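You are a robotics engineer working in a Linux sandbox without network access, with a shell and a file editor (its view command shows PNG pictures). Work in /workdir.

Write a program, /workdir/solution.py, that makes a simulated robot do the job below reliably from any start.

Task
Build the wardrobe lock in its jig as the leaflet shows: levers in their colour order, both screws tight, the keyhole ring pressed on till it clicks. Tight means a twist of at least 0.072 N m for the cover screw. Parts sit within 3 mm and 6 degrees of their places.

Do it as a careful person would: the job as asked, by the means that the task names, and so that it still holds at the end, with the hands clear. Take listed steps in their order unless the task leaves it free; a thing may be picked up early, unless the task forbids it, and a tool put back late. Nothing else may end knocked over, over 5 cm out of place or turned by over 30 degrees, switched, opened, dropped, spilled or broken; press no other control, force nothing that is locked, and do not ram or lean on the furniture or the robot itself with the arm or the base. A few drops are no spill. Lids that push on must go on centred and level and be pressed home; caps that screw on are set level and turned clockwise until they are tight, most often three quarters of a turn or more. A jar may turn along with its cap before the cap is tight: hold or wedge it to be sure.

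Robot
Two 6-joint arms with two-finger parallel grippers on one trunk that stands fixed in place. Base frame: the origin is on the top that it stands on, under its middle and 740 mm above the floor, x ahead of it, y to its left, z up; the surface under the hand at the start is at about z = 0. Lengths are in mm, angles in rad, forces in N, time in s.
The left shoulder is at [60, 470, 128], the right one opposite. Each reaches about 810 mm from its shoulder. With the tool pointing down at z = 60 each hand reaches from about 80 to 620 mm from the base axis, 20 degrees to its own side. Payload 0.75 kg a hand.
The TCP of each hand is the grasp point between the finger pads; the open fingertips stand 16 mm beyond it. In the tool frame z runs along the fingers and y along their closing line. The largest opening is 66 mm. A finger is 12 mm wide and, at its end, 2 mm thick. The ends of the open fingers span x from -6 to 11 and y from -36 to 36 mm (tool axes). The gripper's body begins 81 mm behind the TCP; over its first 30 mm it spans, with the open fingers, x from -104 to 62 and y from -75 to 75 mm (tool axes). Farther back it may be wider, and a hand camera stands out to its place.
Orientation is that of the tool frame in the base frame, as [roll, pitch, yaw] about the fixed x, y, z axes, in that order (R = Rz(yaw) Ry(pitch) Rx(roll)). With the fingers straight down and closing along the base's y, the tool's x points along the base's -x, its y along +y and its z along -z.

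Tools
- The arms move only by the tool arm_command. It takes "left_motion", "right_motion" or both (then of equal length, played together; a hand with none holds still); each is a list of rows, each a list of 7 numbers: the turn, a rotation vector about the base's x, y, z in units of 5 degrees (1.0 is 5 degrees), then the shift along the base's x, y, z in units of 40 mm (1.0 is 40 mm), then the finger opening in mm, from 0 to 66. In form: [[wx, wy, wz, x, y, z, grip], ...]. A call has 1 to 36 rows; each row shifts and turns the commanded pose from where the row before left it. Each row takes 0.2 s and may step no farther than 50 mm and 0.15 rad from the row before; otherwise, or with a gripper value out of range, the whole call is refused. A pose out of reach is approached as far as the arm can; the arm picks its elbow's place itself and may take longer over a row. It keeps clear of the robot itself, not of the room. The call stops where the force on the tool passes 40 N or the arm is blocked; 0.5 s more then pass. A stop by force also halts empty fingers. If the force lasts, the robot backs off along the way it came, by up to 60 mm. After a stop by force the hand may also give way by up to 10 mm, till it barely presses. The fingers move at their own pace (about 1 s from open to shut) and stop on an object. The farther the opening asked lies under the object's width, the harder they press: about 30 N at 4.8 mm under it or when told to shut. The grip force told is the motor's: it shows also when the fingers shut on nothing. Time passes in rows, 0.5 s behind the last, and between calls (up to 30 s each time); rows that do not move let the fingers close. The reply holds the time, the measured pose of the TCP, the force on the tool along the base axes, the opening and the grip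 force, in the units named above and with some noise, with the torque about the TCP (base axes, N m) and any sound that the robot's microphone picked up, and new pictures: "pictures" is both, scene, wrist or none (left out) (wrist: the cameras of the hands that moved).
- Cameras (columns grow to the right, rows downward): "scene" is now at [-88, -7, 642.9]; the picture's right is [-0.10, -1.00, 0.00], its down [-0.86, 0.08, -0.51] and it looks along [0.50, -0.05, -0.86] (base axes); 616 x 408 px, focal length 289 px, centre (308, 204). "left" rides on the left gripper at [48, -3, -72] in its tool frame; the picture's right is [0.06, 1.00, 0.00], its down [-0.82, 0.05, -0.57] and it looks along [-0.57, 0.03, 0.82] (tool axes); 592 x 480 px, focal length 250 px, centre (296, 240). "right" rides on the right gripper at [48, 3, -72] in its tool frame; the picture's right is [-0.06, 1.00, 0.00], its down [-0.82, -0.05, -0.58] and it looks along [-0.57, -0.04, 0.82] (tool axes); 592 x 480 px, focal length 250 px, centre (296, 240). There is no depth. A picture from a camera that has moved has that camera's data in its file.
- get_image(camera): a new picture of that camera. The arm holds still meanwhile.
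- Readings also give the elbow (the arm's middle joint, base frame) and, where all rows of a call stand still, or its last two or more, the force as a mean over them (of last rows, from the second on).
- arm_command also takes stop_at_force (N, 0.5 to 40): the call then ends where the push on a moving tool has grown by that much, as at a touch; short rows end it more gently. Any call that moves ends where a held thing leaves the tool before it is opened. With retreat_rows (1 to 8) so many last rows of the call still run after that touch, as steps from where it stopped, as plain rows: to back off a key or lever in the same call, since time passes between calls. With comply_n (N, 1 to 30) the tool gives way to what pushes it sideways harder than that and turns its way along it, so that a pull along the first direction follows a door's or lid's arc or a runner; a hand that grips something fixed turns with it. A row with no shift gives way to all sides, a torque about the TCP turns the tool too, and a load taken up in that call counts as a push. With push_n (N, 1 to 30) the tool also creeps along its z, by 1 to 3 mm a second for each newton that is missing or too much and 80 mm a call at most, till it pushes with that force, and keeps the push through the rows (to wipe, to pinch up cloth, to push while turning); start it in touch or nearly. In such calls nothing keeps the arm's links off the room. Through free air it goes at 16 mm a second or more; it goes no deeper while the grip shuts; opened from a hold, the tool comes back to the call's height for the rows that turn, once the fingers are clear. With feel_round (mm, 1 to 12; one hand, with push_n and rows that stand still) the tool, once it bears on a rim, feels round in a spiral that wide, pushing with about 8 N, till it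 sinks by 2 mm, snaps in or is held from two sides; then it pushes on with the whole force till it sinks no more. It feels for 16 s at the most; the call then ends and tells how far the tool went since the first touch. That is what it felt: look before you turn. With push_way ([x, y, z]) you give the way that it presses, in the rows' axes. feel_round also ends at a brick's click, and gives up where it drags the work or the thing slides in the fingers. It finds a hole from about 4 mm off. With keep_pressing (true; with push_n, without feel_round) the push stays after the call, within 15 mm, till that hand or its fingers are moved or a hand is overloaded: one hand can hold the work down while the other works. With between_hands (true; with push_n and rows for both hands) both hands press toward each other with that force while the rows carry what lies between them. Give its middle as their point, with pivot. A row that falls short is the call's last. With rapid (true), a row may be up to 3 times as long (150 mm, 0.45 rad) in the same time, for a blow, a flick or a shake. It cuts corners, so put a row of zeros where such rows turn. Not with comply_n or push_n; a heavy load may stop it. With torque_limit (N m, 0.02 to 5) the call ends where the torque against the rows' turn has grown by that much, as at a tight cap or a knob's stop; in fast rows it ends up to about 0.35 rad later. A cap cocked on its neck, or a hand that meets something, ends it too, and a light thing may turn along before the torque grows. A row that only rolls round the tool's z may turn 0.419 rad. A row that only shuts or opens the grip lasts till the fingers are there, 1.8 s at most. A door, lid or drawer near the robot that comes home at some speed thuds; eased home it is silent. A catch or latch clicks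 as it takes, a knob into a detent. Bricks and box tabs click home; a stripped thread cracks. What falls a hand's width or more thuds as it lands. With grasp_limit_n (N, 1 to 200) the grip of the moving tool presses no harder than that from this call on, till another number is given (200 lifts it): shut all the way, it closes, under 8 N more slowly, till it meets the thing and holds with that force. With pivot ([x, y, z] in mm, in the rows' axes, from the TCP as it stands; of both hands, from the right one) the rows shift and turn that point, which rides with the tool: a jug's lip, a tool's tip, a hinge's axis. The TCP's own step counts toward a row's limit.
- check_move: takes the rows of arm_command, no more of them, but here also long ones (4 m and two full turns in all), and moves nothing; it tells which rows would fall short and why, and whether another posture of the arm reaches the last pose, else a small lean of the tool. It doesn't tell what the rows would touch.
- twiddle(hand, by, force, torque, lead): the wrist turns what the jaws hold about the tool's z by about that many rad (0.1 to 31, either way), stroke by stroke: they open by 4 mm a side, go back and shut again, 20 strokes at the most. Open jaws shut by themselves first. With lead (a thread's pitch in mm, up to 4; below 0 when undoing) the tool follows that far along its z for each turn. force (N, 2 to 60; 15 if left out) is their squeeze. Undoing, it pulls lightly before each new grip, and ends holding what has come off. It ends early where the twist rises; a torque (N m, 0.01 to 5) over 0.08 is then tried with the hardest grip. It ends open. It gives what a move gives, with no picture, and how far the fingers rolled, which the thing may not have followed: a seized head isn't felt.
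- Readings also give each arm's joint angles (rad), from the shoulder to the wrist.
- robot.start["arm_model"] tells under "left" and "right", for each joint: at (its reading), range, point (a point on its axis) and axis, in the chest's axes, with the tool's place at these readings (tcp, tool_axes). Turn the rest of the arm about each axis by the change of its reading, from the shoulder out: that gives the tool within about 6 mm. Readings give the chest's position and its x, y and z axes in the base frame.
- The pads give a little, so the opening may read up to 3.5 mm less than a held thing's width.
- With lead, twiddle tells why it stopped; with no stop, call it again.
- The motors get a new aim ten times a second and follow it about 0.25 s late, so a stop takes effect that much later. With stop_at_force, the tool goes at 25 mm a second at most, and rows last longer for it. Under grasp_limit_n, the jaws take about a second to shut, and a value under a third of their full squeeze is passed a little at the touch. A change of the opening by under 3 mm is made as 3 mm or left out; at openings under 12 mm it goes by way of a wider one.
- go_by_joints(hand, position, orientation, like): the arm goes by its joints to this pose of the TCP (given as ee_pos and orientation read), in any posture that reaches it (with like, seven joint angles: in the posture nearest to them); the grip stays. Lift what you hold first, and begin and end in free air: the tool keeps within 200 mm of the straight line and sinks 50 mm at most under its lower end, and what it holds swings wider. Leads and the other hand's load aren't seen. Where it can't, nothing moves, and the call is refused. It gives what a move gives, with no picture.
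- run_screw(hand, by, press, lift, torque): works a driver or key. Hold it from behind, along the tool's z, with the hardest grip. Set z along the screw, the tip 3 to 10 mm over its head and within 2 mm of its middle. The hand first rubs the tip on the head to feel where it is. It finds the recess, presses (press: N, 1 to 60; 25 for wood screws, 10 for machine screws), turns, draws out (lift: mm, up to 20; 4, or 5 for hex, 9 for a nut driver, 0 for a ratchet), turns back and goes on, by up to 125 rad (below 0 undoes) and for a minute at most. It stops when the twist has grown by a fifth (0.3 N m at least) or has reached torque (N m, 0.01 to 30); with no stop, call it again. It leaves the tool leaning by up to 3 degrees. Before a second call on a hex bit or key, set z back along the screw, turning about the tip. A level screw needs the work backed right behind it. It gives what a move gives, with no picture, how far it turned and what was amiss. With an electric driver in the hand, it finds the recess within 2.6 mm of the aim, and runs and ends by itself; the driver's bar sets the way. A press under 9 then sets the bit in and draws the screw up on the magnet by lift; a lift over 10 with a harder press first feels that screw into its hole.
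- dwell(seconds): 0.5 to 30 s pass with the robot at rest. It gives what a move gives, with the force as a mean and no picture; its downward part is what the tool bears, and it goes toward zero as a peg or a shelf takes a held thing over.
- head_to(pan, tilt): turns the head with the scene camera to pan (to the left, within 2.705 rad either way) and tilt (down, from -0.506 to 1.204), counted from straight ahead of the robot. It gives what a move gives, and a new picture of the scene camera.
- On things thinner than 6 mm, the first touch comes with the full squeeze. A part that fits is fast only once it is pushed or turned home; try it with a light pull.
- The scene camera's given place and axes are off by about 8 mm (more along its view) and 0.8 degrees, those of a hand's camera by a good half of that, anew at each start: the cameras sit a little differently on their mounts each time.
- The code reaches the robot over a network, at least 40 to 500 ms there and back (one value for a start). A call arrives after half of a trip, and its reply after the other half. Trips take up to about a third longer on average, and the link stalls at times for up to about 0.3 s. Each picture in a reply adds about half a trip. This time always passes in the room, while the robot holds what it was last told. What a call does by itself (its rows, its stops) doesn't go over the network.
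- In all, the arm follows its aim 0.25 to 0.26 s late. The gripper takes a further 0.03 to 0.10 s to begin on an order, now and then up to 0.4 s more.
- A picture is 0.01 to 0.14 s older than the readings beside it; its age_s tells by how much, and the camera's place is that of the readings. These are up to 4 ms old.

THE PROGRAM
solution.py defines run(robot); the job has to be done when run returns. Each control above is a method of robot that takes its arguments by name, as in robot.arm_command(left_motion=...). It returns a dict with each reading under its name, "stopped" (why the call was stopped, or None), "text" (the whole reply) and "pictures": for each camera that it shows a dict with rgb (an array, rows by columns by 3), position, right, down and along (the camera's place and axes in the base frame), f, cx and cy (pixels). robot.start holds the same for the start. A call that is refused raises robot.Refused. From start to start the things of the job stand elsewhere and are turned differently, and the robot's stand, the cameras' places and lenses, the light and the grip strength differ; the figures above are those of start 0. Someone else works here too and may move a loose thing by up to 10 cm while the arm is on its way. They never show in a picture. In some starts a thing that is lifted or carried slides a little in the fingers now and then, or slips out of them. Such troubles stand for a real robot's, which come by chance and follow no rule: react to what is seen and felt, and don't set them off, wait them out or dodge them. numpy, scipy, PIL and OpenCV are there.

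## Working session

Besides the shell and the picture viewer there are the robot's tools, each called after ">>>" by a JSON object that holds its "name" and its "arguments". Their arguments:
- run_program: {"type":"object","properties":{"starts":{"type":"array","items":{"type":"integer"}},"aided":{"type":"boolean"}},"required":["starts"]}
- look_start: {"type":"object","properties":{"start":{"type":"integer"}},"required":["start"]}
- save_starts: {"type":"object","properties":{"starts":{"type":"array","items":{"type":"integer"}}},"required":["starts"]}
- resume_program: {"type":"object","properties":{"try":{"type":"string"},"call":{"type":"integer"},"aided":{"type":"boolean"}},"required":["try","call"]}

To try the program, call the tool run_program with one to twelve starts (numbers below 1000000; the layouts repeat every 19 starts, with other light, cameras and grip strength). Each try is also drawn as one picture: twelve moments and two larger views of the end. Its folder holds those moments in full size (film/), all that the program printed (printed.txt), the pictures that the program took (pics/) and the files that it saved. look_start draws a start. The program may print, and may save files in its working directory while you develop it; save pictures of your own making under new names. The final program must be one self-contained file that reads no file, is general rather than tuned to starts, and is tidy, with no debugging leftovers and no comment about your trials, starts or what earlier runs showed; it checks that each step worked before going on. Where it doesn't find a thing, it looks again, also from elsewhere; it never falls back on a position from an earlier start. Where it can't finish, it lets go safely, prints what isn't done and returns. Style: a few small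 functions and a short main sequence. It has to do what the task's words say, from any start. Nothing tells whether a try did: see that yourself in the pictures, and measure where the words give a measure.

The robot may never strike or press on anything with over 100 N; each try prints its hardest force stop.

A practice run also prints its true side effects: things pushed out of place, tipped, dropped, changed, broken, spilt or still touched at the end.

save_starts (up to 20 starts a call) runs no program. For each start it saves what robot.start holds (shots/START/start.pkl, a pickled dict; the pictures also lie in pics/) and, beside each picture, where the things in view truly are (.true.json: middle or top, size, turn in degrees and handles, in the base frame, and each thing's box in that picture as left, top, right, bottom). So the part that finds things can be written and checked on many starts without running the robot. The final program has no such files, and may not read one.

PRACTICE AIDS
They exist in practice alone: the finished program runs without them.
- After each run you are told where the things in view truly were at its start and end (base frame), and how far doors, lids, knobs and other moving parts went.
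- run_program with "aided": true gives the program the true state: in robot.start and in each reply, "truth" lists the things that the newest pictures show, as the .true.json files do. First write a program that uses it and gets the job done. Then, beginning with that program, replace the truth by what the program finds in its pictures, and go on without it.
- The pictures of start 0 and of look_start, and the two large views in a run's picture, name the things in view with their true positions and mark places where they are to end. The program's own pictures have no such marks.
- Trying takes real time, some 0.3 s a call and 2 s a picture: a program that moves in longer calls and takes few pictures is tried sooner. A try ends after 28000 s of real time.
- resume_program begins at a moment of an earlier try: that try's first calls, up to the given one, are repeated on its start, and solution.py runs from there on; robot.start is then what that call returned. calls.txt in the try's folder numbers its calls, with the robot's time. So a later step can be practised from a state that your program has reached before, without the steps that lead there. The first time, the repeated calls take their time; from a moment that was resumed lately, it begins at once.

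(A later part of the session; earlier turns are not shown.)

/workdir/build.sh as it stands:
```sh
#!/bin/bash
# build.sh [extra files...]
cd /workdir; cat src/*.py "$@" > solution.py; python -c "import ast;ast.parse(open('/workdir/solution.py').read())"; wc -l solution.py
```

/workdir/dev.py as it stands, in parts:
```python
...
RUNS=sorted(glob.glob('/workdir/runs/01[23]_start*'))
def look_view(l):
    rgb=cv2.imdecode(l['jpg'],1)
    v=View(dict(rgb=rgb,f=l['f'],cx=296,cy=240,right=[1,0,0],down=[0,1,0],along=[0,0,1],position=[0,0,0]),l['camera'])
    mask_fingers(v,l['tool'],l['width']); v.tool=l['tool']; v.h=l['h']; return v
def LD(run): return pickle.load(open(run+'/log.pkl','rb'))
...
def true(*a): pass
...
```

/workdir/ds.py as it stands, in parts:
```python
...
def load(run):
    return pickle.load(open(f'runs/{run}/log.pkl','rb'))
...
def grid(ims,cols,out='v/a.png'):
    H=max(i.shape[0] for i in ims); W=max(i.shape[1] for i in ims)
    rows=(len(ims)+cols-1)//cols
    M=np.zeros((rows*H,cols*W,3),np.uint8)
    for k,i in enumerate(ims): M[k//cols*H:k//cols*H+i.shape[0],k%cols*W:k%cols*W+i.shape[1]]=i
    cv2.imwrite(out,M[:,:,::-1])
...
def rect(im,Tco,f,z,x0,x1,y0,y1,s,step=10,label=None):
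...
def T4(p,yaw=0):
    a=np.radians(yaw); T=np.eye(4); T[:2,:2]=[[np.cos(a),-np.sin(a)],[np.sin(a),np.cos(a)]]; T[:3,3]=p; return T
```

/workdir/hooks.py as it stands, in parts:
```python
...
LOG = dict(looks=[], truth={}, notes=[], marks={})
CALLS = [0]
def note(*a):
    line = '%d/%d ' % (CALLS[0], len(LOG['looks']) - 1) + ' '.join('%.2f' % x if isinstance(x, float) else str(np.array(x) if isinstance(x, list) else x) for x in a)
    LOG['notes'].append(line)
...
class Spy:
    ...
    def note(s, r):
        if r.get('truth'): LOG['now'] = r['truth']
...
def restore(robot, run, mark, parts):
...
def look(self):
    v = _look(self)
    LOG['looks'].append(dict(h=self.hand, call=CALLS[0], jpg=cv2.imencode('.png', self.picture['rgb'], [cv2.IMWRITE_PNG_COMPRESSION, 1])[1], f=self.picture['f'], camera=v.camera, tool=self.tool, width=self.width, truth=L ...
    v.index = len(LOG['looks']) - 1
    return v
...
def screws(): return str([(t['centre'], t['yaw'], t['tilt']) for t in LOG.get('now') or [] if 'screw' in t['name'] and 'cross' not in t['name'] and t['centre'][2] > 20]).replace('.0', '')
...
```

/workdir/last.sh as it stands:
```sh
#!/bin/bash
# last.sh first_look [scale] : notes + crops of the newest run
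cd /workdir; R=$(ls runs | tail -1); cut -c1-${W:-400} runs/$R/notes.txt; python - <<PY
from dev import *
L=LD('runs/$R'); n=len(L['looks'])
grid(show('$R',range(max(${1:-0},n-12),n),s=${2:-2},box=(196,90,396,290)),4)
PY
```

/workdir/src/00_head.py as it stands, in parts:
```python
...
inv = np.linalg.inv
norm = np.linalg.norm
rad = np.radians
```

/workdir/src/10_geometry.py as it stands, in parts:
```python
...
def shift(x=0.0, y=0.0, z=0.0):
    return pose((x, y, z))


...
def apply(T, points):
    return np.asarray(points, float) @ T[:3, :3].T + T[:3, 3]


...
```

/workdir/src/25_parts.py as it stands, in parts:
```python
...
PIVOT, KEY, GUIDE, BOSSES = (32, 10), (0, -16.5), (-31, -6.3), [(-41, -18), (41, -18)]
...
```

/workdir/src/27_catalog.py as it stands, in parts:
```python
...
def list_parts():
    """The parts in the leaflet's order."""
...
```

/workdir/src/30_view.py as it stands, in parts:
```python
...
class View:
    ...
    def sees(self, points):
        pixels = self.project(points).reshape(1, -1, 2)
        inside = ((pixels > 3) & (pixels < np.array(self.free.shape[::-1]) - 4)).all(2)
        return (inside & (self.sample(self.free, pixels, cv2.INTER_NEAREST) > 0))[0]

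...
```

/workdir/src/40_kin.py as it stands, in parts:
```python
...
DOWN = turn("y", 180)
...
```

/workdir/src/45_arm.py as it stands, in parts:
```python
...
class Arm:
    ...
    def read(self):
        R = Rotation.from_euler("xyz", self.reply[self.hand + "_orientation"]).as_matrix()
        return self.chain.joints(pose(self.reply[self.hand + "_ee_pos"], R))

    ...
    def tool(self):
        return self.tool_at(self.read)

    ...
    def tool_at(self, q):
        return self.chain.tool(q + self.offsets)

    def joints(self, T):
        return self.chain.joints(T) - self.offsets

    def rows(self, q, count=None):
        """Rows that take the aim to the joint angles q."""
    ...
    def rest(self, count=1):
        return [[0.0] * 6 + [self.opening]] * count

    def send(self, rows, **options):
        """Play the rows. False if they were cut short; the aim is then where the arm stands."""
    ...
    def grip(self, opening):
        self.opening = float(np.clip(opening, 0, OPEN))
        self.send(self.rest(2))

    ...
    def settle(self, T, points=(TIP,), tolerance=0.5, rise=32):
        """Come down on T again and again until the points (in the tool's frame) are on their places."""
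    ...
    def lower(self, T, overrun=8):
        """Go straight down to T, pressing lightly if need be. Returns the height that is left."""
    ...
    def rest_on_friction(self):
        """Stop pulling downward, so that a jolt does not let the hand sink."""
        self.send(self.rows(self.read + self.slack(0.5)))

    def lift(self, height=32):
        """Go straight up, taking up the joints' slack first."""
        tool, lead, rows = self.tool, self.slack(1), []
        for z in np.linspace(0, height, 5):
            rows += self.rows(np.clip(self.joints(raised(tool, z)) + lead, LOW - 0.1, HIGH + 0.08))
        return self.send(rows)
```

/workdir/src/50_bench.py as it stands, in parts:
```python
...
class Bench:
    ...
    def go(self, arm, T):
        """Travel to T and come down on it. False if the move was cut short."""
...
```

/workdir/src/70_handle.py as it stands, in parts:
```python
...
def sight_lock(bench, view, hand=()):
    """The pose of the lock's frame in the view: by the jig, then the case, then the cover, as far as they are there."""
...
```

```bash
cd /workdir && ./last.sh 10 1.5
```

```text
494/10 screw 0.65 [-0.8  0.8 17.9] [([185, 61, 37], -162, 0)]
497/10   settle 3 [-0.5  0.2  0.8]
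501/10 shut [ 1.  -0.1 25.5] 7.70 2.71 2.70 [ 2.4 -5.7  1.1] [0.24, 0.06, 0.0]
502/10 half [-0.8 -0.6 27.6] 7.70 0.01 0.00 [-4.8 12.1 -4.9] [-0.29, -0.07, 0.1]
503/10 full [ 0.6  0.8 26.2] 7.80 -2.68 -2.70 [ 0.3  1.7 -3.6] [-0.25, 0.06, 0.09]
508/11 screw 0.67 [ 0.2  0.9 17.7] [([185, 61, 36], -111, 0)]
511/11   settle 3 [ 0.1  0.2 -1.3]
514/11 shut [-0.1  0.2 26. ] 7.80 2.69 2.70 [ 0.5 -2.1 -0.2] [-0.29, 0.01, 0.04]
515/11 half [-0.4  0.4 27.5] 7.80 0.01 0.00 [-1.   2.9 -0.5] [-0.07, 0.11, 0.06]
516/11 full [-0.6  0.3 25.6] 7.80 -2.69 -2.70 [ 2.2 -7.  -1.1] [0.13, 0.04, 0.08]
521/12 screw 0.67 [ 0.   1.2 17.5] [([185, 61, 35], -59, 0)]
522/12   settle 1 [-0.4  0.  -0.1]
525/12 shut [ 0.8 -0.1 26.2] 7.80 2.70 2.70 [ 0.3 -0.5  2.4] [0.34, 0.09, -0.09]
526/12 half [-0.5  0.1 26.1] 7.80 0.00 -0.00 [-4.3 11.6 -0.3] [-0.28, -0.28, 0.03]
527/12 full [ 1.   0.6 26.5] 7.80 -2.69 -2.70 [ 1.7 -6.   0.4] [0.29, 0.16, 0.03]
532/13 screw 0.65 [ 0.4  0.2 16.6] [([184, 61, 35], -8, 0)]
534/13   settle 2 [-0.2 -0.4  0.3]
537/13 shut [-0.7 -0.3 25. ] 7.80 2.70 2.70 [ 0.1 -0.4  0.7] [0.26, 0.08, -0.02]
538/13 half [ 0.3  0.5 25.9] 7.80 0.02 0.00 [-0.4  1.6 -0.6] [-0.21, 0.09, 0.06]
539/13 full [ 0.   0.4 24.5] 7.80 -2.69 -2.70 [-1.6  5.7 -0.3] [-0.38, 0.01, 0.09]
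544/14 screw 0.60 [ 0.7  1.1 16.8] [([185, 61, 34], 42, 0)]
550/14   settle 6 [-0.1 -0.4  1.4]
553/14 shut [ 1.4  0.9 26.9] 7.30 2.70 2.70 [0.1 1.1 2.2] [-0.23, 0.02, 0.07]
554/14 half [-1.1  1.2 27.2] 7.30 0.01 0.00 [-2.9  9.3  0.1] [-0.25, 0.11, 0.11]
555/14 full [ 0.7  2.  26.3] 7.30 -2.69 -2.70 [ 4.  -9.   8.3] [0.41, 0.05, -0.03]
560/15 screw 0.59 [ 1.5  0.3 17.3] [([185, 61, 33], 94, 0)]
565/15   settle 5 [-0.   0.4  0. ]
568/15 shut [-0.1  0.9 24.6] 7.80 2.69 2.70 [ 0.4 -1.6  0.1] [0.3, 0.17, 0.03]
569/15 half [-0.1  0.7 26. ] 7.80 0.01 0.00 [-1.5  1.3  0.2] [0.0, 0.16, 0.08]
570/15 full [-0.5  0.6 24. ] 7.90 -2.69 -2.70 [ 0.  -2.  -0.7] [0.2, 0.06, 0.07]
575/16 screw 0.59 [ 0.7  1.4 17.4] [([185, 61, 33], 149, 0)]
580/16   settle 5 [ 0.1  0.4 -0.5]
583/16 shut [ 0.3  0.4 24.5] 7.40 2.70 2.70 [ 2.4 -7.9  1.5] [0.24, 0.08, 0.01]
584/16 half [-1.5  0.7 25.8] 7.40 0.01 0.00 [-0.4  2.7 -0.3] [0.19, 0.13, 0.07]
585/16 full [ 0.5  2.8 23.9] 7.40 -2.68 -2.70 [ 3.4 -7.2  0.3] [0.11, 0.14, 0.14]
590/17 screw 0.56 [ 0.4  0.4 18. ] [([185, 62, 32], -125, 0)]
591/17   settle 1 [-0.1 -0.1 -1.7]
594/17 shut [ 0.2  0.4 23.6] 7.70 2.70 2.70 [-1.   7.3  0.3] [-0.08, 0.09, -0.03]
595/17 half [-0.2  1.2 25.1] 7.40 0.02 0.00 [-3.4 10.2 -1.9] [-0.29, -0.06, 0.16]
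596/17 full [ 0.7  1.3 24.4] 7.70 -2.68 -2.70 [ 0.2 -2.5  3.9] [0.37, 0.04, 0.06]
601/18 screw 0.65 [ 1.2  0.9 18.1] [([186, 61, 32], -129, 0)]
603/18   settle 2 [-0.3 -0.2 -0.8]
606/18 shut [ 0.2  1.  24.6] 7.30 2.70 2.70 [-2.6  7.7 -0.1] [-0.1, 0.03, 0.01]
607/18 half [-0.4  1.3 25.2] 7.40 0.01 0.00 [-4.6 14.7  0.3] [-0.25, -0.19, 0.08]
608/18 full [ 0.   1.7 25.2] 7.80 -2.69 -2.70 [-0.2  1.8  0.5] [0.13, 0.07, 0.11]
613/19 screw 0.61 [ 2.2  1.2 17.7] [([186, 61, 32], -131, 0)]
616/19   settle 3 [-0.4 -0.3  2.5]
620/19 shut [ 0.5  0.6 26.1] 7.30 2.70 2.70 [ 0.7 -5.2  0.8] [0.24, 0.08, -0.03]
621/19    !! arm_command stopped in row 12 (left hand): the held thing left the tool; the commanded pose is now the measured one []
621/19 half [-1.2  0.8 28.7] 0.00 1.18 1.18 [ 0.3  3.3 -1.3] [-0.22, 0.0, 0.01]
621/19 ==== done tight
622/20 []
```

View /workdir/v/a.png

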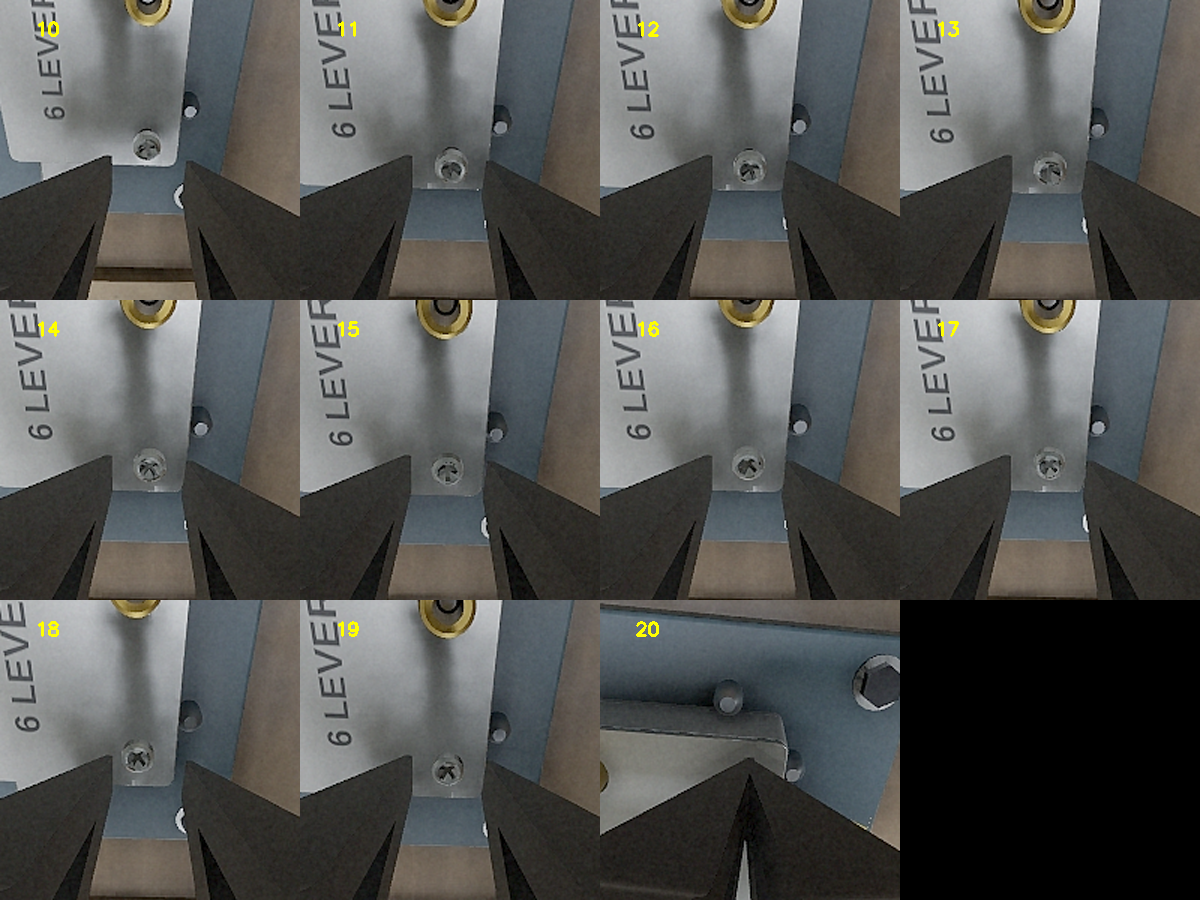

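```bash
cd /workdir && cat > exp.py <<'EOF'


def run(robot):
    parts = list_parts()
    bench = restore(robot, '023_start4', 'lined', parts); LOG['bench'] = bench; CALLS[0] = 575
    arm = bench.arms[1]; arm.aim = arm.read; arm.opening = 18
    axis = bench.jig @ shift(*BOSSES[0], 0)
    s = arm.chain.sense
    def at(z, roll=-2.7 * s):
        q = arm.joints(axis @ shift(z=z + 16) @ DOWN); q[5] = roll
        return arm.tool_at(q)
    def where(tag): note(tag, apply(inv(axis) @ arm.tool, (0, 0, 16)), arm.width, arm.reply['left_grasp_force'], 'roll', arm.read[5] * 57.3, 'lag %.0f' % (1000 * (arm.read[5] - arm.aim[5])), arm.reply['left_wrist_torque'][2], screws())
    def roll(by, **k):
        q = arm.aim.copy(); q[5] += by * s
        return arm.send(arm.rows(q), **k)
    view = arm.look()
    jig, lock = sight_lock(bench, view)
    axis = lock @ shift(*BOSSES[0], 0)
    arm.settle(at(37), [(0, 0, 16)], 0.5)
    arm.lower(at(23.5))
    arm.rest_on_friction(); arm.grip(0); where('shut')
    for by in (1, 1, 1, .5, .3, .2, .2, .2, .2, .2, .2, .2, .2):
        roll(by, pictures='wrist'); where('roll')
    robot.dwell(seconds=5); arm.send(arm.rest(3), pictures='wrist'); where('dwelt')
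    arm.grip(18); arm.send(arm.rest(3), pictures='wrist'); where('open')
    roll(-3); where('back'); roll(.5); where('free');  roll(.2); where('free')
    arm.grip(0); where('shut')
    for by in (.02, .02, .02, .04, .1, .2, .5):
        roll(by, pictures='wrist'); where('roll')
    for lim in (.02, .04, .06, .08):
        roll(-.03); ok = roll(.35, torque_limit=lim); where('limit %.2f %s' % (lim, ok))
    arm.look()
EOF
./build.sh exp.py hooks.py
```

```text
1355 solution.py
```

>>> {"name": "resume_program", "arguments": {"try": "025_start4", "call": 575, "aided": true}}

```text
start 4: the program ran to its end; ended at 1613 s after 46 calls; force stops 0; side effects: lk screw1 is still touched; picture: runs/026_start4/film.png
truly, at the start (base frame, mm): lock case middle [90.0, -142.0, 21.0], turned 14.0 degrees; lock bolt middle [227.0, -188.0, 21.0], turned -83.0 degrees; guide sleeve middle [73.0, 222.0, 9.0], turned 141.0 degrees; key barrel middle [276.0, -42.0, 14.0], turned 150.0 degrees; red lock lever middle [301.0, 308.0, 23.0], turned -90.0 degrees; white lock lever middle [182.0, 208.0, 23.0], turned -90.0 degrees; blue lock lever middle [240.0, 308.0, 23.0], turned -90.0 degrees; purple lock lever middle [301.0, 223.0, 23.0], turned -92.0 degrees; green lock lever middle [182.0, 302.0, 23.0], turned -86.0 degrees; black lock lever middle [241.0, 208.0, 23.0], turned -90.0 degrees; lock cover middle [338.0, -190.0, 23.0], turned -90.0 degrees; cover screw middle [360.0, 75.0, 4.0], turned -166.0 degrees; cover screw middle [282.0, 120.0, 4.0], turned -22.0 degrees; keyhole ring middle [280.0, 11.0, 4.0], turned -79.0 degrees; lock leaflet middle [503.0, 42.0, 133.0], turned -86.0 degrees; cross screwdriver middle [336.0, -294.0, 15.0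], turned 3.0 degrees
truly, at the end (base frame, mm): lock case middle [203.0, 19.0, 27.0], turned -91.0 degrees; lock bolt middle [213.0, 32.0, 24.0], turned -91.0 degrees; key barrel middle [186.0, 20.0, 29.0], turned 102.0 degrees; lock cover middle [203.0, 19.0, 34.0], turned -91.0 degrees; cover screw middle [186.0, 61.0, 32.0], turned -125.0 degrees; keyhole ring middle [280.0, 11.0, 4.0], turned -79.0 degrees; cross screwdriver middle [336.0, -294.0, 15.0], turned 3.0 degrees; lock leaflet middle [503.0, 42.0, 133.0], turned -86.0 degrees
cpu 1 looks 12 calls 621
```

```bash
cd /workdir && R=$(ls runs | tail -1); cat runs/$R/notes.txt
```

```text
581/10   settle 5 [ 0.3  0.  -0.2]
584/10 shut [ 0.4  0.5 23.8] 7.80 32.60 roll 154.67 lag -1 -0.03 [([185, 61, 33], 149, 0)]
585/10 roll [-0.2  0.4 23.8] 7.80 32.70 roll 97.78 lag 7 0.02 [([185, 62, 33], 93, 0)]
586/10 roll [-0.2  0.2 24.6] 7.80 32.90 roll 40.62 lag 9 0.06 [([185, 61, 33], 36, 0)]
587/10 roll [-0.1  0.2 24.6] 7.80 33.00 roll -16.15 lag 18 0.11 [([185, 61, 33], -20, 0)]
588/10 roll [-0.1  0.6 24.6] 7.80 33.40 roll -44.93 lag 16 0.07 [([185, 61, 33], -49, 1)]
589/10 roll [-0.1  0.7 24.5] 7.80 33.00 roll -62.13 lag 16 0.10 [([185, 61, 33], -66, 1)]
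590/10 roll [-0.   0.5 24.5] 7.80 32.90 roll -73.63 lag 15 0.03 [([185, 61, 33], -77, 0)]
591/10 roll [-0.1  0.6 24.2] 7.80 33.50 roll -85.10 lag 15 0.08 [([185, 61, 33], -88, 0)]
592/10 roll [-0.3  0.7 23.8] 7.80 33.00 roll -96.42 lag 17 0.10 [([185, 61, 32], -100, 0)]
593/10 roll [-0.3  0.8 23.6] 7.80 32.50 roll -107.68 lag 21 0.05 [([185, 61, 32], -110, 0)]
594/10 roll [-0.3  0.8 23.5] 7.70 32.80 roll -119.56 lag 13 0.09 [([185, 61, 32], -120, 0)]
595/10 roll [ 0.1  1.4 23.7] 7.80 32.40 roll -130.45 lag 23 0.15 [([185, 61, 32], -122, 0)]
596/10 roll [ 0.2  1.1 23.6] 7.80 32.80 roll -142.30 lag 17 0.06 [([185, 61, 32], -127, 0)]
597/10 roll [ 0.3  1.  23.6] 7.90 33.40 roll -153.99 lag 12 0.09 [([185, 61, 32], -127, 0)]
599/10 dwelt [ 0.3  1.  23.6] 7.90 32.80 roll -154.27 lag 8 0.00 [([185, 61, 32], -127, 0)]
601/10 open [ 0.8  1.5 23.7] 17.60 0.10 roll -154.47 lag 4 0.05 [([184, 61, 32], -127, 0)]
602/10 back [-0.6 -0.7 24.8] 17.90 0.00 roll 17.06 lag -2 -0.02 [([185, 61, 32], -127, 0)]
603/10 free [ 0.2 -0.5 26. ] 17.90 0.00 roll -10.85 lag 11 0.04 [([185, 61, 32], -127, 0)]
604/10 free [ 0.9  0.4 26.1] 17.90 0.00 roll -22.11 lag 14 0.04 [([185, 61, 32], -127, 0)]
605/10 shut [ 1.   0.1 26.1] 7.20 33.00 roll -22.89 lag 1 -0.03 [([185, 61, 32], -127, 0)]
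606/10 roll [ 1.   0.1 26.1] 7.20 33.10 roll -23.61 lag 8 0.03 [([185, 61, 32], -127, 0)]
607/10 roll [ 1.1  0.1 26.1] 7.20 33.20 roll -24.49 lag 13 -0.03 [([185, 61, 32], -127, 0)]
608/10 roll [ 1.1  0.2 26.1] 7.60 32.30 roll -25.62 lag 13 0.08 [([185, 61, 32], -127, 0)]
609/10 roll [ 1.1  0.2 26.1] 7.40 33.00 roll -27.80 lag 15 0.11 [([185, 61, 32], -127, 0)]
610/10 roll [ 1.1  0.2 26.1] 7.40 32.70 roll -33.38 lag 17 0.12 [([185, 61, 32], -127, 0)]
611/10 roll [ 1.1  0.8 26.1] 7.40 32.80 roll -45.20 lag 11 0.09 [([186, 61, 32], -128, 0)]
612/10 roll [ 1.4 -0.2 25.8] 7.40 33.30 roll -73.47 lag 18 0.12 [([186, 61, 32], -128, 0)]
614/10    !! arm_command stopped in row 3 (left hand): the torque grew by the amount asked; the commanded pose is now the measured one []
614/10 limit 0.02 False [ 1.5 -0.5 25.5] 7.30 33.00 roll -76.88 lag 0 -0.11 [([185, 61, 32], -123, 0)]
616/10    !! arm_command stopped in row 3 (left hand): the torque grew by the amount asked; the commanded pose is now the measured one []
616/10 limit 0.04 False [ 1.3 -1.1 25.5] 7.60 32.20 roll -91.84 lag 0 -0.03 [([186, 61, 32], -125, 0)]
618/10 limit 0.06 True [ 0.9 -2.2 25.1] 7.30 33.10 roll -109.50 lag 12 0.14 [([186, 61, 32], -126, 0)]
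620/10    !! arm_command stopped in row 3 (left hand): the torque grew by the amount asked; the commanded pose is now the measured one []
620/10 limit 0.08 False [ 0.  -1.8 25.2] 7.40 33.00 roll -125.04 lag 0 -0.06 [([186, 61, 32], -125, 0)]
```

```bash
cd /workdir && cat > exp.py <<'EOF'


def run(robot):
    parts = list_parts()
    bench = restore(robot, '023_start4', 'lined', parts); LOG['bench'] = bench; CALLS[0] = 575
    arm = bench.arms[1]; arm.aim = arm.read; arm.opening = 18
    axis = bench.jig @ shift(*BOSSES[0], 0)
    s = arm.chain.sense
    def at(z, roll=-2.7 * s):
        q = arm.joints(axis @ shift(z=z + 16) @ DOWN); q[5] = roll
        return arm.tool_at(q)
    def case(): return [t['yaw'] for t in LOG['now'] if t['name'] in ('lock case', 'lock cover')].__repr__()
    def where(tag): note(tag, apply(inv(axis) @ arm.tool, (0, 0, 16)), arm.width, 'roll %.0f' % (arm.read[5] * 57.3), 'lag %.0f' % (1000 * (arm.read[5] - arm.aim[5])), arm.reply['left_wrist_torque'][2], screws(), case())
    def roll(by, step=0.135, **k):
        n = int(np.ceil(abs(by) / step)); z = arm.chain.tool(arm.aim)[:3, 2]
        arm.aim = arm.aim + [0, 0, 0, 0, 0, by * s]
        return arm.send([[*(z * by / n / rad(5)).tolist(), 0, 0, 0, arm.opening]] * n, **k)
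    view = arm.look()
    jig, lock = sight_lock(bench, view)
    axis = lock @ shift(*BOSSES[0], 0)
    def regrip():
        arm.grip(18); arm.lift(20); bench.go(arm, at(40))
        arm.settle(at(37), [(0, 0, 16)], 0.5); arm.lower(at(23.3)); arm.grip(0); where('shut')
    regrip(); roll(5.4, pictures='wrist'); where('slow')
    for step in (0.135, 0.27, 0.41):
        regrip()
        for lim in (0.3, 0.2, 0.14, 0.1):
            ok = roll(1.23, step, torque_limit=lim, pictures='wrist'); where('step %.2f limit %.2f %s' % (step, lim, ok))
    regrip()
    for lim in (0.4, 0.3):
        try: ok = roll(2.4, 0.8, torque_limit=lim, pictures='wrist', rapid=True); where('rapid limit %.2f %s' % (lim, ok))
        except robot.Refused as e: note(str(e))
    arm.grip(18); arm.lift(20); arm.look(); where('end')
EOF
./build.sh exp.py hooks.py
```

```text
1356 solution.py
```

>>> {"name": "resume_program", "arguments": {"try": "025_start4", "call": 575, "aided": true}}

```text
start 4: the program ran to its end; ended at 1714 s after 72 calls; force stops 0; side effects: none; picture: runs/027_start4/film.png
truly, at the start (base frame, mm): lock case middle [90.0, -142.0, 21.0], turned 14.0 degrees; lock bolt middle [227.0, -188.0, 21.0], turned -83.0 degrees; guide sleeve middle [73.0, 222.0, 9.0], turned 141.0 degrees; key barrel middle [276.0, -42.0, 14.0], turned 150.0 degrees; red lock lever middle [301.0, 308.0, 23.0], turned -90.0 degrees; white lock lever middle [182.0, 208.0, 23.0], turned -90.0 degrees; blue lock lever middle [240.0, 308.0, 23.0], turned -90.0 degrees; purple lock lever middle [301.0, 223.0, 23.0], turned -92.0 degrees; green lock lever middle [182.0, 302.0, 23.0], turned -86.0 degrees; black lock lever middle [241.0, 208.0, 23.0], turned -90.0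 degrees; lock cover middle [338.0, -190.0, 23.0], turned -90.0 degrees; cover screw middle [360.0, 75.0, 4.0], turned -166.0 degrees; cover screw middle [282.0, 120.0, 4.0], turned -22.0 degrees; keyhole ring middle [280.0, 11.0, 4.0], turned -79.0 degrees; lock leaflet middle [503.0, 42.0, 133.0], turned -86.0 degrees; cross screwdriver middle [336.0, -294.0, 15.0], turned 3.0 degrees
truly, at the end (base frame, mm): lock case middle [204.0, 20.0, 27.0], turned -90.0 degrees; lock bolt middle [214.0, 33.0, 24.0], turned -90.0 degrees; key barrel middle [187.0, 19.0, 29.0], turned 103.0 degrees; lock cover middle [203.0, 19.0, 34.0], turned -90.0 degrees; cover screw middle [185.0, 61.0, 32.0], turned -132.0 degrees; keyhole ring middle [280.0, 11.0, 4.0], turned -79.0 degrees; cross screwdriver middle [336.0, -294.0, 15.0], turned 3.0 degrees; lock leaflet middle [503.0, 42.0, 133.0], turned -86.0 degrees
cpu 1 looks 12 calls 645
```

```bash
cd /workdir && R=$(ls runs | tail -1); cut -c1-200 runs/$R/notes.txt
```

```text
581/10   settle 2 [ 0.   0.2 -0.4]
583/10 shut [-0.7  0.7 23.9] 7.80 roll 155 lag -2 -0.04 [([185, 61, 33], 149, 0)] [-90.0, -90.0]
585/10 slow [ 0.9  1.8 23.9] 7.90 roll -154 lag 17 0.03 [([185, 61, 32], -126, 0)] [-90.0, -90.0]
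594/10   settle 5 [-0.   0.2  0.3]
596/10 shut [-0.1  0.7 23.7] 7.70 roll 155 lag -2 -0.01 [([185, 61, 32], -126, 0)] [-90.0, -90.0]
597/10 step 0.14 limit 0.30 True [-0.5  3.2 23.9] 7.70 roll 85 lag 9 0.16 [([185, 61, 32], -128, 0)] [-90.0, -90.0]
598/10 step 0.14 limit 0.20 True [-0.2  0.5 23.8] 7.90 roll 14 lag 12 0.11 [([185, 62, 32], -128, 0)] [-90.0, -90.0]
599/10 step 0.14 limit 0.14 True [-0.9  0.8 23.9] 7.90 roll -55 lag 26 0.11 [([185, 61, 32], -129, 0)] [-90.0, -90.0]
600/10 step 0.14 limit 0.10 True [ 0.8  4.3 23.8] 7.30 roll -126 lag 15 -0.07 [([185, 61, 32], -129, 0)] [-90.0, -90.0]
610/10   settle 6 [-0.3 -0.  -0.3]
612/10 shut [ 0.8  0.9 23.8] 7.80 roll 155 lag -0 -0.07 [([185, 61, 32], -129, 0)] [-90.0, -90.0]
613/10 step 0.27 limit 0.30 True [ 0.   2.5 23.9] 7.80 roll 85 lag 14 0.12 [([185, 61, 32], -130, 0)] [-90.0, -90.0]
614/10 step 0.27 limit 0.20 True [-0.8 -0.2 23.8] 7.90 roll 15 lag 17 0.14 [([185, 62, 32], -130, 0)] [-90.0, -90.0]
615/10 step 0.27 limit 0.14 True [-1.8  1.3 24. ] 7.80 roll -55 lag 31 0.11 [([185, 61, 32], -131, 0)] [-90.0, -90.0]
616/10    !! arm_command stopped in row 5 (left hand): the held thing left the tool; the commanded pose is now the measured one []
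616/10 step 0.27 limit 0.10 False [ 0.   7.4 23.7] 0.00 roll -125 lag 0 -0.02 [] [-89.0, -89.0]
627/10   settle 7 [-0.3 -0.4 -0.5]
630/10 shut [-0.5 -0.1 23.8] 7.70 roll 155 lag 3 -0.07 [] [-89.0, -89.0]
631/10 step 0.41 limit 0.30 True [-0.3  1.6 23.8] 7.80 roll 85 lag 18 0.07 [([184, 61, 32], -131, 0)] [-89.0, -89.0]
632/10 step 0.41 limit 0.20 True [-1.1 -0.8 23.8] 7.80 roll 15 lag 15 0.10 [([184, 61, 32], -132, 0)] [-90.0, -90.0]
633/10 step 0.41 limit 0.14 True [-1.6  0.6 23.7] 7.90 roll -55 lag 22 0.16 [([184, 61, 32], -132, 0)] [-90.0, -90.0]
634/10    !! arm_command stopped in row 3 (left hand): the held thing left the tool; the commanded pose is now the measured one []
634/10 step 0.41 limit 0.10 False [-0.   7.7 23.8] 0.00 roll -126 lag 0 0.00 [] [-89.0, -89.0]
639/10   settle 1 [ 0.1 -0.2  0.7]
642/10 shut [ 0.3  0.9 23.7] 7.90 roll 155 lag -3 -0.05 [] [-90.0, -90.0]
642/10 row 1 steps farther than a row can; nothing moved
642/10 row 1 steps farther than a row can; nothing moved
645/11 end [-0.6 -0.5 40. ] 17.90 roll 158 lag 4797 0.01 [([185, 61, 32], -132, 0)] [-90.0, -90.0]
```

```bash
cd /workdir && cat > exp.py <<'EOF'


def run(robot):
    parts = list_parts()
    bench = restore(robot, '023_start4', 'lined', parts); LOG['bench'] = bench; CALLS[0] = 575
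    arm = bench.arms[1]; arm.aim = arm.read; arm.opening = 18
    axis = bench.jig @ shift(*BOSSES[0], 0)
    s = arm.chain.sense
    def at(z, roll=-2.7 * s):
        q = arm.joints(axis @ shift(z=z + 16) @ DOWN); q[5] = roll
        return arm.tool_at(q)
    def where(tag): note(tag, apply(inv(axis) @ arm.tool, (0, 0, 16)), arm.width, 'roll %.1f' % (arm.read[5] * 57.3), 'lag %.0f' % (1000 * (arm.read[5] - arm.aim[5])), screws()[17:], (arm.reply['stopped'] or '')[:18])
    def roll(by, step=0.135, **k):
        n = int(np.ceil(abs(by) / step)); z = arm.chain.tool(arm.aim)[:3, 2]
        arm.aim = arm.aim + [0, 0, 0, 0, 0, by * s]
        return arm.send([[*(z * by / n / rad(5)).tolist(), 0, 0, 0, arm.opening]] * n, **k)
    view = arm.look()
    jig, lock = sight_lock(bench, view)
    axis = lock @ shift(*BOSSES[0], 0)
    for step in (0.03, 0.135, 0.4):
        roll(step * 3.99, step, torque_limit=0.02); where('air %.2f' % step)
    def regrip():
        arm.grip(18); arm.lift(20); bench.go(arm, at(40))
        arm.settle(at(37), [(0, 0, 16)], 0.5); arm.lower(at(23.3)); arm.grip(0); where('shut')
    regrip(); roll(3.7, pictures='wrist'); where('run in')
    regrip()
    for lim in (.02, .02, .03, .04, .05, .06, .07, .08, .09, .1):
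        ok = roll(0.6, 0.025, torque_limit=lim, pictures='wrist'); where('slow %.2f' % lim)
        if ok and lim > .03: break
    for step in (0.135, 0.4):
        regrip()
        for lim in (0.06, 0.08, 0.1, 0.12, 0.14):
            ok = roll(step * 3.99, step, torque_limit=lim, pictures='wrist'); where('step %.2f limit %.2f' % (step, lim))
            if ok: break
    arm.grip(18); arm.lift(20); arm.look(); where('end')
EOF
./build.sh exp.py hooks.py
```

```text
1358 solution.py
```

>>> {"name": "resume_program", "arguments": {"try": "025_start4", "call": 575, "aided": true}}

```text
start 4: the program ran to its end; ended at 1700 s after 59 calls; force stops 0; side effects: none; picture: runs/028_start4/film.png
truly, at the start (base frame, mm): lock case middle [90.0, -142.0, 21.0], turned 14.0 degrees; lock bolt middle [227.0, -188.0, 21.0], turned -83.0 degrees; guide sleeve middle [73.0, 222.0, 9.0], turned 141.0 degrees; key barrel middle [276.0, -42.0, 14.0], turned 150.0 degrees; red lock lever middle [301.0, 308.0, 23.0], turned -90.0 degrees; white lock lever middle [182.0, 208.0, 23.0], turned -90.0 degrees; blue lock lever middle [240.0, 308.0, 23.0], turned -90.0 degrees; purple lock lever middle [301.0, 223.0, 23.0], turned -92.0 degrees; green lock lever middle [182.0, 302.0, 23.0], turned -86.0 degrees; black lock lever middle [241.0, 208.0, 23.0], turned -90.0 degrees; lock cover middle [338.0, -190.0, 23.0], turned -90.0 degrees; cover screw middle [360.0, 75.0, 4.0], turned -166.0 degrees; cover screw middle [282.0, 120.0, 4.0], turned -22.0 degrees; keyhole ring middle [280.0, 11.0, 4.0], turned -79.0 degrees; lock leaflet middle [503.0, 42.0, 133.0], turned -86.0 degrees; cross screwdriver middle [336.0, -294.0, 15.0], turned 3.0 degrees
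truly, at the end (base frame, mm): lock case middle [202.0, 21.0, 27.0], turned -90.0 degrees; lock bolt middle [213.0, 34.0, 24.0], turned -90.0 degrees; key barrel middle [186.0, 20.0, 29.0], turned 103.0 degrees; lock cover middle [203.0, 20.0, 34.0], turned -90.0 degrees; cover screw middle [360.0, 75.0, 4.0], turned -166.0 degrees; cover screw middle [184.0, 61.0, 32.0], turned -130.0 degrees; cross screwdriver middle [336.0, -294.0, 15.0], turned 3.0 degrees; lock leaflet middle [503.0, 42.0, 133.0], turned -86.0 degrees
cpu 1 looks 12 calls 634
```

```bash
cd /workdir && R=$(ls runs | tail -1); grep -v '!!' runs/$R/notes.txt | cut -c1-200
```

```text
577/10 air 0.03 [-0.6  1.1 39.7] 17.90 roll 147.8 lag 1 149, 0)] 
578/10 air 0.14 [-2.2  0.3 37.7] 17.90 roll 116.9 lag 0 149, 0)] 
579/10 air 0.40 [-2.6  1.4 38.1] 17.90 roll 26.0 lag 10 149, 0)] 
587/10   settle 5 [-0.2  0.1  0.3]
589/10 shut [ 1.5  0.8 23.7] 7.80 roll 154.4 lag -5 149, 0)] 
590/10 run in [-1.2  1.9 23.7] 7.80 roll -56.4 lag 15 -60, 0)] 
598/10   settle 4 [ 0.3 -0.2  1.5]
601/10 shut [-0.7  0.2 23.8] 7.80 roll 154.6 lag -2 -59, 0)] 
602/10 slow 0.02 [-0.2  0.6 23.5] 7.80 roll 120.4 lag 1 -93, 0)] 
603/10 slow 0.02 [-0.5  1.3 23.7] 7.70 roll 86.1 lag 3 -121, 0)] 
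604/10 slow 0.03 [ 0.4  1.6 23.8] 7.80 roll 51.9 lag 5 -122, 0)] 
605/10 slow 0.04 [ 0.4  0.3 23.8] 7.80 roll 17.7 lag 8 -125, 0)] 
614/10   settle 6 [-0.1  0.1  1.6]
617/10 shut [ 0.1  0.4 23.8] 7.80 roll 154.7 lag 1 -125, 0)] 
618/10 step 0.14 limit 0.06 [-0.1  0.3 23.8] 7.80 roll 127.2 lag 0 -126, 0)] stopped in row 4 (
619/10 step 0.14 limit 0.08 [-0.8  1.1 23.7] 7.70 roll 97.0 lag 13 -126, 0)] 
627/10   settle 5 [-0.1 -0.7 -0.2]
630/10 shut [ 0.3 -0.2 23.5] 7.70 roll 154.8 lag 2 -126, 0)] 
631/10 step 0.40 limit 0.06 [ 0.4  0.6 24. ] 7.70 roll 63.7 lag 8 -130, 0)] 
634/11 end [ 0.1  1.1 39.8] 17.80 roll 63.1 lag -4 -130, 0)] 
```

```bash
cd /workdir && cat > exp.py <<'EOF'


def run(robot):
    parts = list_parts()
    bench = restore(robot, '023_start4', 'lined', parts); LOG['bench'] = bench; CALLS[0] = 575
    arm = bench.arms[1]; arm.aim = arm.read; arm.opening = 18
    axis = bench.jig @ shift(*BOSSES[0], 0)
    s = arm.chain.sense
    def at(z, roll=2.7):
        q = arm.joints(axis @ shift(z=z + 16) @ DOWN); q[5] = roll
        return arm.tool_at(q)
    def where(tag): note(tag, apply(inv(axis) @ arm.tool, (0, 0, 16)), arm.width, 'roll %.1f' % (arm.read[5] * 57.3), screws()[17:], (arm.reply['stopped'] or '')[:18] + (arm.reply['stopped'] or '')[30:50])
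    def roll(by, step=0.135, **k):
        n = int(np.ceil(abs(by) / step)); z = arm.chain.tool(arm.aim)[:3, 2]
        arm.aim = arm.aim + [0, 0, 0, 0, 0, by * s]
        return arm.send([[*(z * by / n / rad(5)).tolist(), 0, 0, 0, arm.opening]] * n, **k)
    view = arm.look()
    jig, lock = sight_lock(bench, view)
    axis = lock @ shift(*BOSSES[0], 0)
    def regrip(r=2.7):
        arm.grip(18); arm.lift(20); bench.go(arm, at(40, r))
        arm.settle(at(37, r), [(0, 0, 16)], 0.5); arm.lower(at(23.3, r)); arm.grip(0)
    regrip(); roll(5, pictures='wrist'); where('run in')
    for step, limits in ((0.135, (.02, .04, .06, .08)), (0.4, (.06, .09, .12, .15, .18, .22))):
        for lim in limits:
            regrip(1.0); roll(-1.6, 0.4, pictures='wrist'); where('undone')
            ok = roll(3.99 if step > .3 else 3, step, torque_limit=lim, pictures='wrist'); where('   step %.2f limit %.2f' % (step, lim))
            if ok: break
    arm.grip(18); arm.lift(20); arm.look(); where('end')
EOF
./build.sh exp.py hooks.py
```

```text
1352 solution.py
```

>>> {"name": "resume_program", "arguments": {"try": "025_start4", "call": 575, "aided": true}}

```text
start 4: the program ran to its end; ended at 1735 s after 83 calls; force stops 0; side effects: none; picture: runs/029_start4/film.png
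truly, at the start (base frame, mm): lock case middle [90.0, -142.0, 21.0], turned 14.0 degrees; lock bolt middle [227.0, -188.0, 21.0], turned -83.0 degrees; guide sleeve middle [73.0, 222.0, 9.0], turned 141.0 degrees; key barrel middle [276.0, -42.0, 14.0], turned 150.0 degrees; red lock lever middle [301.0, 308.0, 23.0], turned -90.0 degrees; white lock lever middle [182.0, 208.0, 23.0], turned -90.0 degrees; blue lock lever middle [240.0, 308.0, 23.0], turned -90.0 degrees; purple lock lever middle [301.0, 223.0, 23.0], turned -92.0 degrees; green lock lever middle [182.0, 302.0, 23.0], turned -86.0 degrees; black lock lever middle [241.0, 208.0, 23.0], turned -90.0 degrees; lock cover middle [338.0, -190.0, 23.0], turned -90.0 degrees; cover screw middle [360.0, 75.0, 4.0], turned -166.0 degrees; cover screw middle [282.0, 120.0, 4.0], turned -22.0 degrees; keyhole ring middle [280.0, 11.0, 4.0], turned -79.0 degrees; lock leaflet middle [503.0, 42.0, 133.0], turned -86.0 degrees; cross screwdriver middle [336.0, -294.0, 15.0], turned 3.0 degrees
truly, at the end (base frame, mm): lock case middle [203.0, 20.0, 27.0], turned -90.0 degrees; lock bolt middle [212.0, 32.0, 24.0], turned -89.0 degrees; lock cover middle [202.0, 19.0, 34.0], turned -90.0 degrees; cover screw middle [184.0, 61.0, 32.0], turned -130.0 degrees; keyhole ring middle [280.0, 11.0, 4.0], turned -79.0 degrees; cross screwdriver middle [336.0, -294.0, 15.0], turned 3.0 degrees; lock leaflet middle [503.0, 42.0, 133.0], turned -86.0 degrees
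cpu 2 looks 12 calls 658
```

```bash
cd /workdir && R=$(ls runs | tail -1); grep -v '!!\|settle' runs/$R/notes.txt | cut -c1-200
```

```text
585/10 run in [-0.2  0.9 23.9] 7.80 roll -130.7 -122, 0)] 
593/10 undone [ 0.6  0.3 23.9] 7.80 roll 148.2 -33, 0)] 
594/10    step 0.14 limit 0.02 [ 0.1 -0.1 23.8] 7.80 roll 74.6 -106, 0)] stopped in row 11  the torque grew by 
602/10 undone [ 1.2  0.5 24.1] 7.80 roll 148.7 -15, 0)] 
603/10    step 0.14 limit 0.04 [ 0.8  0.3 24. ] 7.80 roll 44.8 -120, 0)] stopped in row 15  the torque grew by 
610/10 undone [ 0.5  0.8 23.8] 7.80 roll 148.4 -29, 0)] 
611/10    step 0.14 limit 0.06 [ 0.1  0.3 23.7] 7.90 roll 41.7 -127, 0)] stopped in row 15  the torque grew by 
619/10 undone [ 1.   0.9 23.7] 7.80 roll 148.8 -44, 0)] 
620/10    step 0.14 limit 0.08 [-0.5  0.6 23.7] 7.80 roll 39.2 -127, 0)] stopped in row 16  the torque grew by 
631/10 undone [ 0.2  0.8 23.8] 7.80 roll 148.9 -36, 0)] 
632/10    step 0.40 limit 0.06 [ 0.2  0.5 23.7] 7.90 roll 39.8 -128, 0)] stopped in row 6 (the torque grew by t
640/10 undone [ 1.   1.1 24. ] 7.80 roll 148.8 -39, 0)] 
641/10    step 0.40 limit 0.09 [-6.8  2.4 23.8] 0.00 roll -34.4  stopped in row 9 (the held thing left 
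654/10 undone [ 1.6  0.7 23.9] 7.80 roll 148.4 -47, 0)] 
655/10    step 0.40 limit 0.12 [-2.5  4.8 23.8] 5.90 roll -79.5 -130, 0)] 
658/11 end [-3.9  1.1 40.9] 18.00 roll -79.9 -130, 0)] 
```

```bash
cd /workdir && python - <<'EOF'
import json,glob,re
for s in sorted(map(int,[p.split('/')[-1] for p in glob.glob('shots/*')])):
    seen={}
    for f in glob.glob(f'shots/{s}/pics/*.true.json')+glob.glob(f'shots/{s}/*.true.json'):
        J=json.load(open(f)); J=J if isinstance(J,list) else J.get('things',J)
        for t in J:
            if 'driver' in t['name']: seen=t
    print(s,{k:v for k,v in seen.items() if k not in('name','box','box_px')})
EOF
python - <<'EOF'
from dev import *
ims=[]
for r in RUNS:
    L=LD(r); best=None
    for l in L['looks']:
        for t in l.get('truth') or []:
            if 'driver' in t['name']:
                v=look_view(l); c=np.array(t['centre'],float); a=rad(t['yaw']); e=np.array([np.cos(a),np.sin(a),0])*100
                if v.sees(np.array([c,c+e,c-e,c+e/2,c-e/2])).all():
                    d=norm(v.eye-c)
                    if best is None or d<best[0]: best=(d,v,c,t)
    if best:
        d,v,c,t=best; ims.append(rect(v.rgb,inv(v.camera)@T4(c,t['yaw']),v.f,0,-125,125,-35,35,2.4,0,'%s %d'%(r[-2:],d)))
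grid(ims,2)
EOF
```

```text
0 {'centre': [287.0, -436.0, 15.0], 'size': [204.0, 34.0, 31.0], 'yaw': -20.0, 'tilt': 0, 'foot_top_z': [0.0, 31.0], 'handles': [[234.0, -417.0, 15.0]]}
1 {'centre': [195.0, -336.0, 15.0], 'size': [204.0, 34.0, 31.0], 'yaw': 6.0, 'tilt': 0, 'foot_top_z': [0.0, 31.0], 'handles': [[139.0, -342.0, 15.0]]}
2 {'centre': [322.0, -453.0, 15.0], 'size': [204.0, 34.0, 31.0], 'yaw': 20.0, 'tilt': 0, 'foot_top_z': [0.0, 31.0], 'handles': [[269.0, -473.0, 15.0]]}
3 {'centre': [378.0, -397.0, 15.0], 'size': [204.0, 34.0, 31.0], 'yaw': 26.0, 'tilt': 0, 'foot_top_z': [0.0, 31.0], 'handles': [[327.0, -422.0, 15.0]]}
4 {'centre': [336.0, -294.0, 15.0], 'size': [204.0, 34.0, 31.0], 'yaw': 3.0, 'tilt': 0, 'foot_top_z': [0.0, 31.0], 'handles': [[280.0, -297.0, 15.0]]}
5 {'centre': [226.0, -372.0, 15.0], 'size': [204.0, 34.0, 31.0], 'yaw': 6.0, 'tilt': 0, 'foot_top_z': [0.0, 31.0], 'handles': [[169.0, -378.0, 15.0]]}
6 {'centre': [233.0, -387.0, 15.0], 'size': [204.0, 34.0, 31.0], 'yaw': -8.0, 'tilt': 0, 'foot_top_z': [0.0, 31.0], 'handles': [[177.0, -379.0, 15.0]]}
7 {'centre': [353.0, -401.0, 15.0], 'size': [204.0, 34.0, 31.0], 'yaw': 30.0, 'tilt': 0, 'foot_top_z': [0.0, 31.0], 'handles': [[304.0, -430.0, 15.0]]}
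8 {'centre': [312.0, -512.0, 15.0], 'size': [204.0, 34.0, 31.0], 'yaw': 32.0, 'tilt': 0, 'foot_top_z': [0.0, 31.0], 'handles': [[264.0, -542.0, 15.0]]}
9 {'centre': [436.0, -352.0, 15.0], 'size': [204.0, 34.0, 31.0], 'yaw': -2.0, 'tilt': 0, 'foot_top_z': [0.0, 31.0], 'handles': [[380.0, -350.0, 15.0]]}
10 {'centre': [468.0, -328.0, 15.0], 'size': [204.0, 34.0, 31.0], 'yaw': -6.0, 'tilt': 0, 'foot_top_z': [0.0, 31.0], 'handles': [[412.0, -322.0, 15.0]]}
11 {'centre': [251.0, -364.0, 15.0], 'size': [204.0, 34.0, 31.0], 'yaw': 7.0, 'tilt': 0, 'foot_top_z': [0.0, 31.0], 'handles': [[195.0, -371.0, 15.0]]}
12 {'centre': [303.0, -406.0, 15.0], 'size': [204.0, 34.0, 31.0], 'yaw': 2.0, 'tilt': 0, 'foot_top_z': [0.0, 31.0], 'handles': [[246.0, -408.0, 15.0]]}
13 {'centre': [177.0, -329.0, 15.0], 'size': [204.0, 34.0, 31.0], 'yaw': -14.0, 'tilt': 0, 'foot_top_z': [0.0, 31.0], 'handles': [[123.0, -315.0, 15.0]]}
14 {'centre': [157.0, -326.0, 15.0], 'size': [204.0, 34.0, 31.0], 'yaw': -9.0, 'tilt': 0, 'foot_top_z': [0.0, 31.0], 'handles': [[102.0, -317.0, 15.0]]}
15 {'centre': [334.0, -354.0, 15.0], 'size': [204.0, 34.0, 31.0], 'yaw': -5.0, 'tilt': 0, 'foot_top_z': [0.0, 31.0], 'handles': [[277.0, -348.0, 15.0]]}
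16 {'centre': [337.0, -426.0, 15.0], 'size': [204.0, 34.0, 31.0], 'yaw': -6.0, 'tilt': 0, 'foot_top_z': [0.0, 31.0], 'handles': [[281.0, -420.0, 15.0]]}
17 {'centre': [284.0, -487.0, 15.0], 'size': [204.0, 34.0, 31.0], 'yaw': 32.0, 'tilt': 0, 'foot_top_z': [0.0, 31.0], 'handles': [[236.0, -517.0, 15.0]]}
18 {'centre': [254.0, -358.0, 15.0], 'size': [204.0, 34.0, 31.0], 'yaw': 23.0, 'tilt': 0, 'foot_top_z': [0.0, 31.0], 'handles': [[202.0, -380.0, 15.0]]}
```

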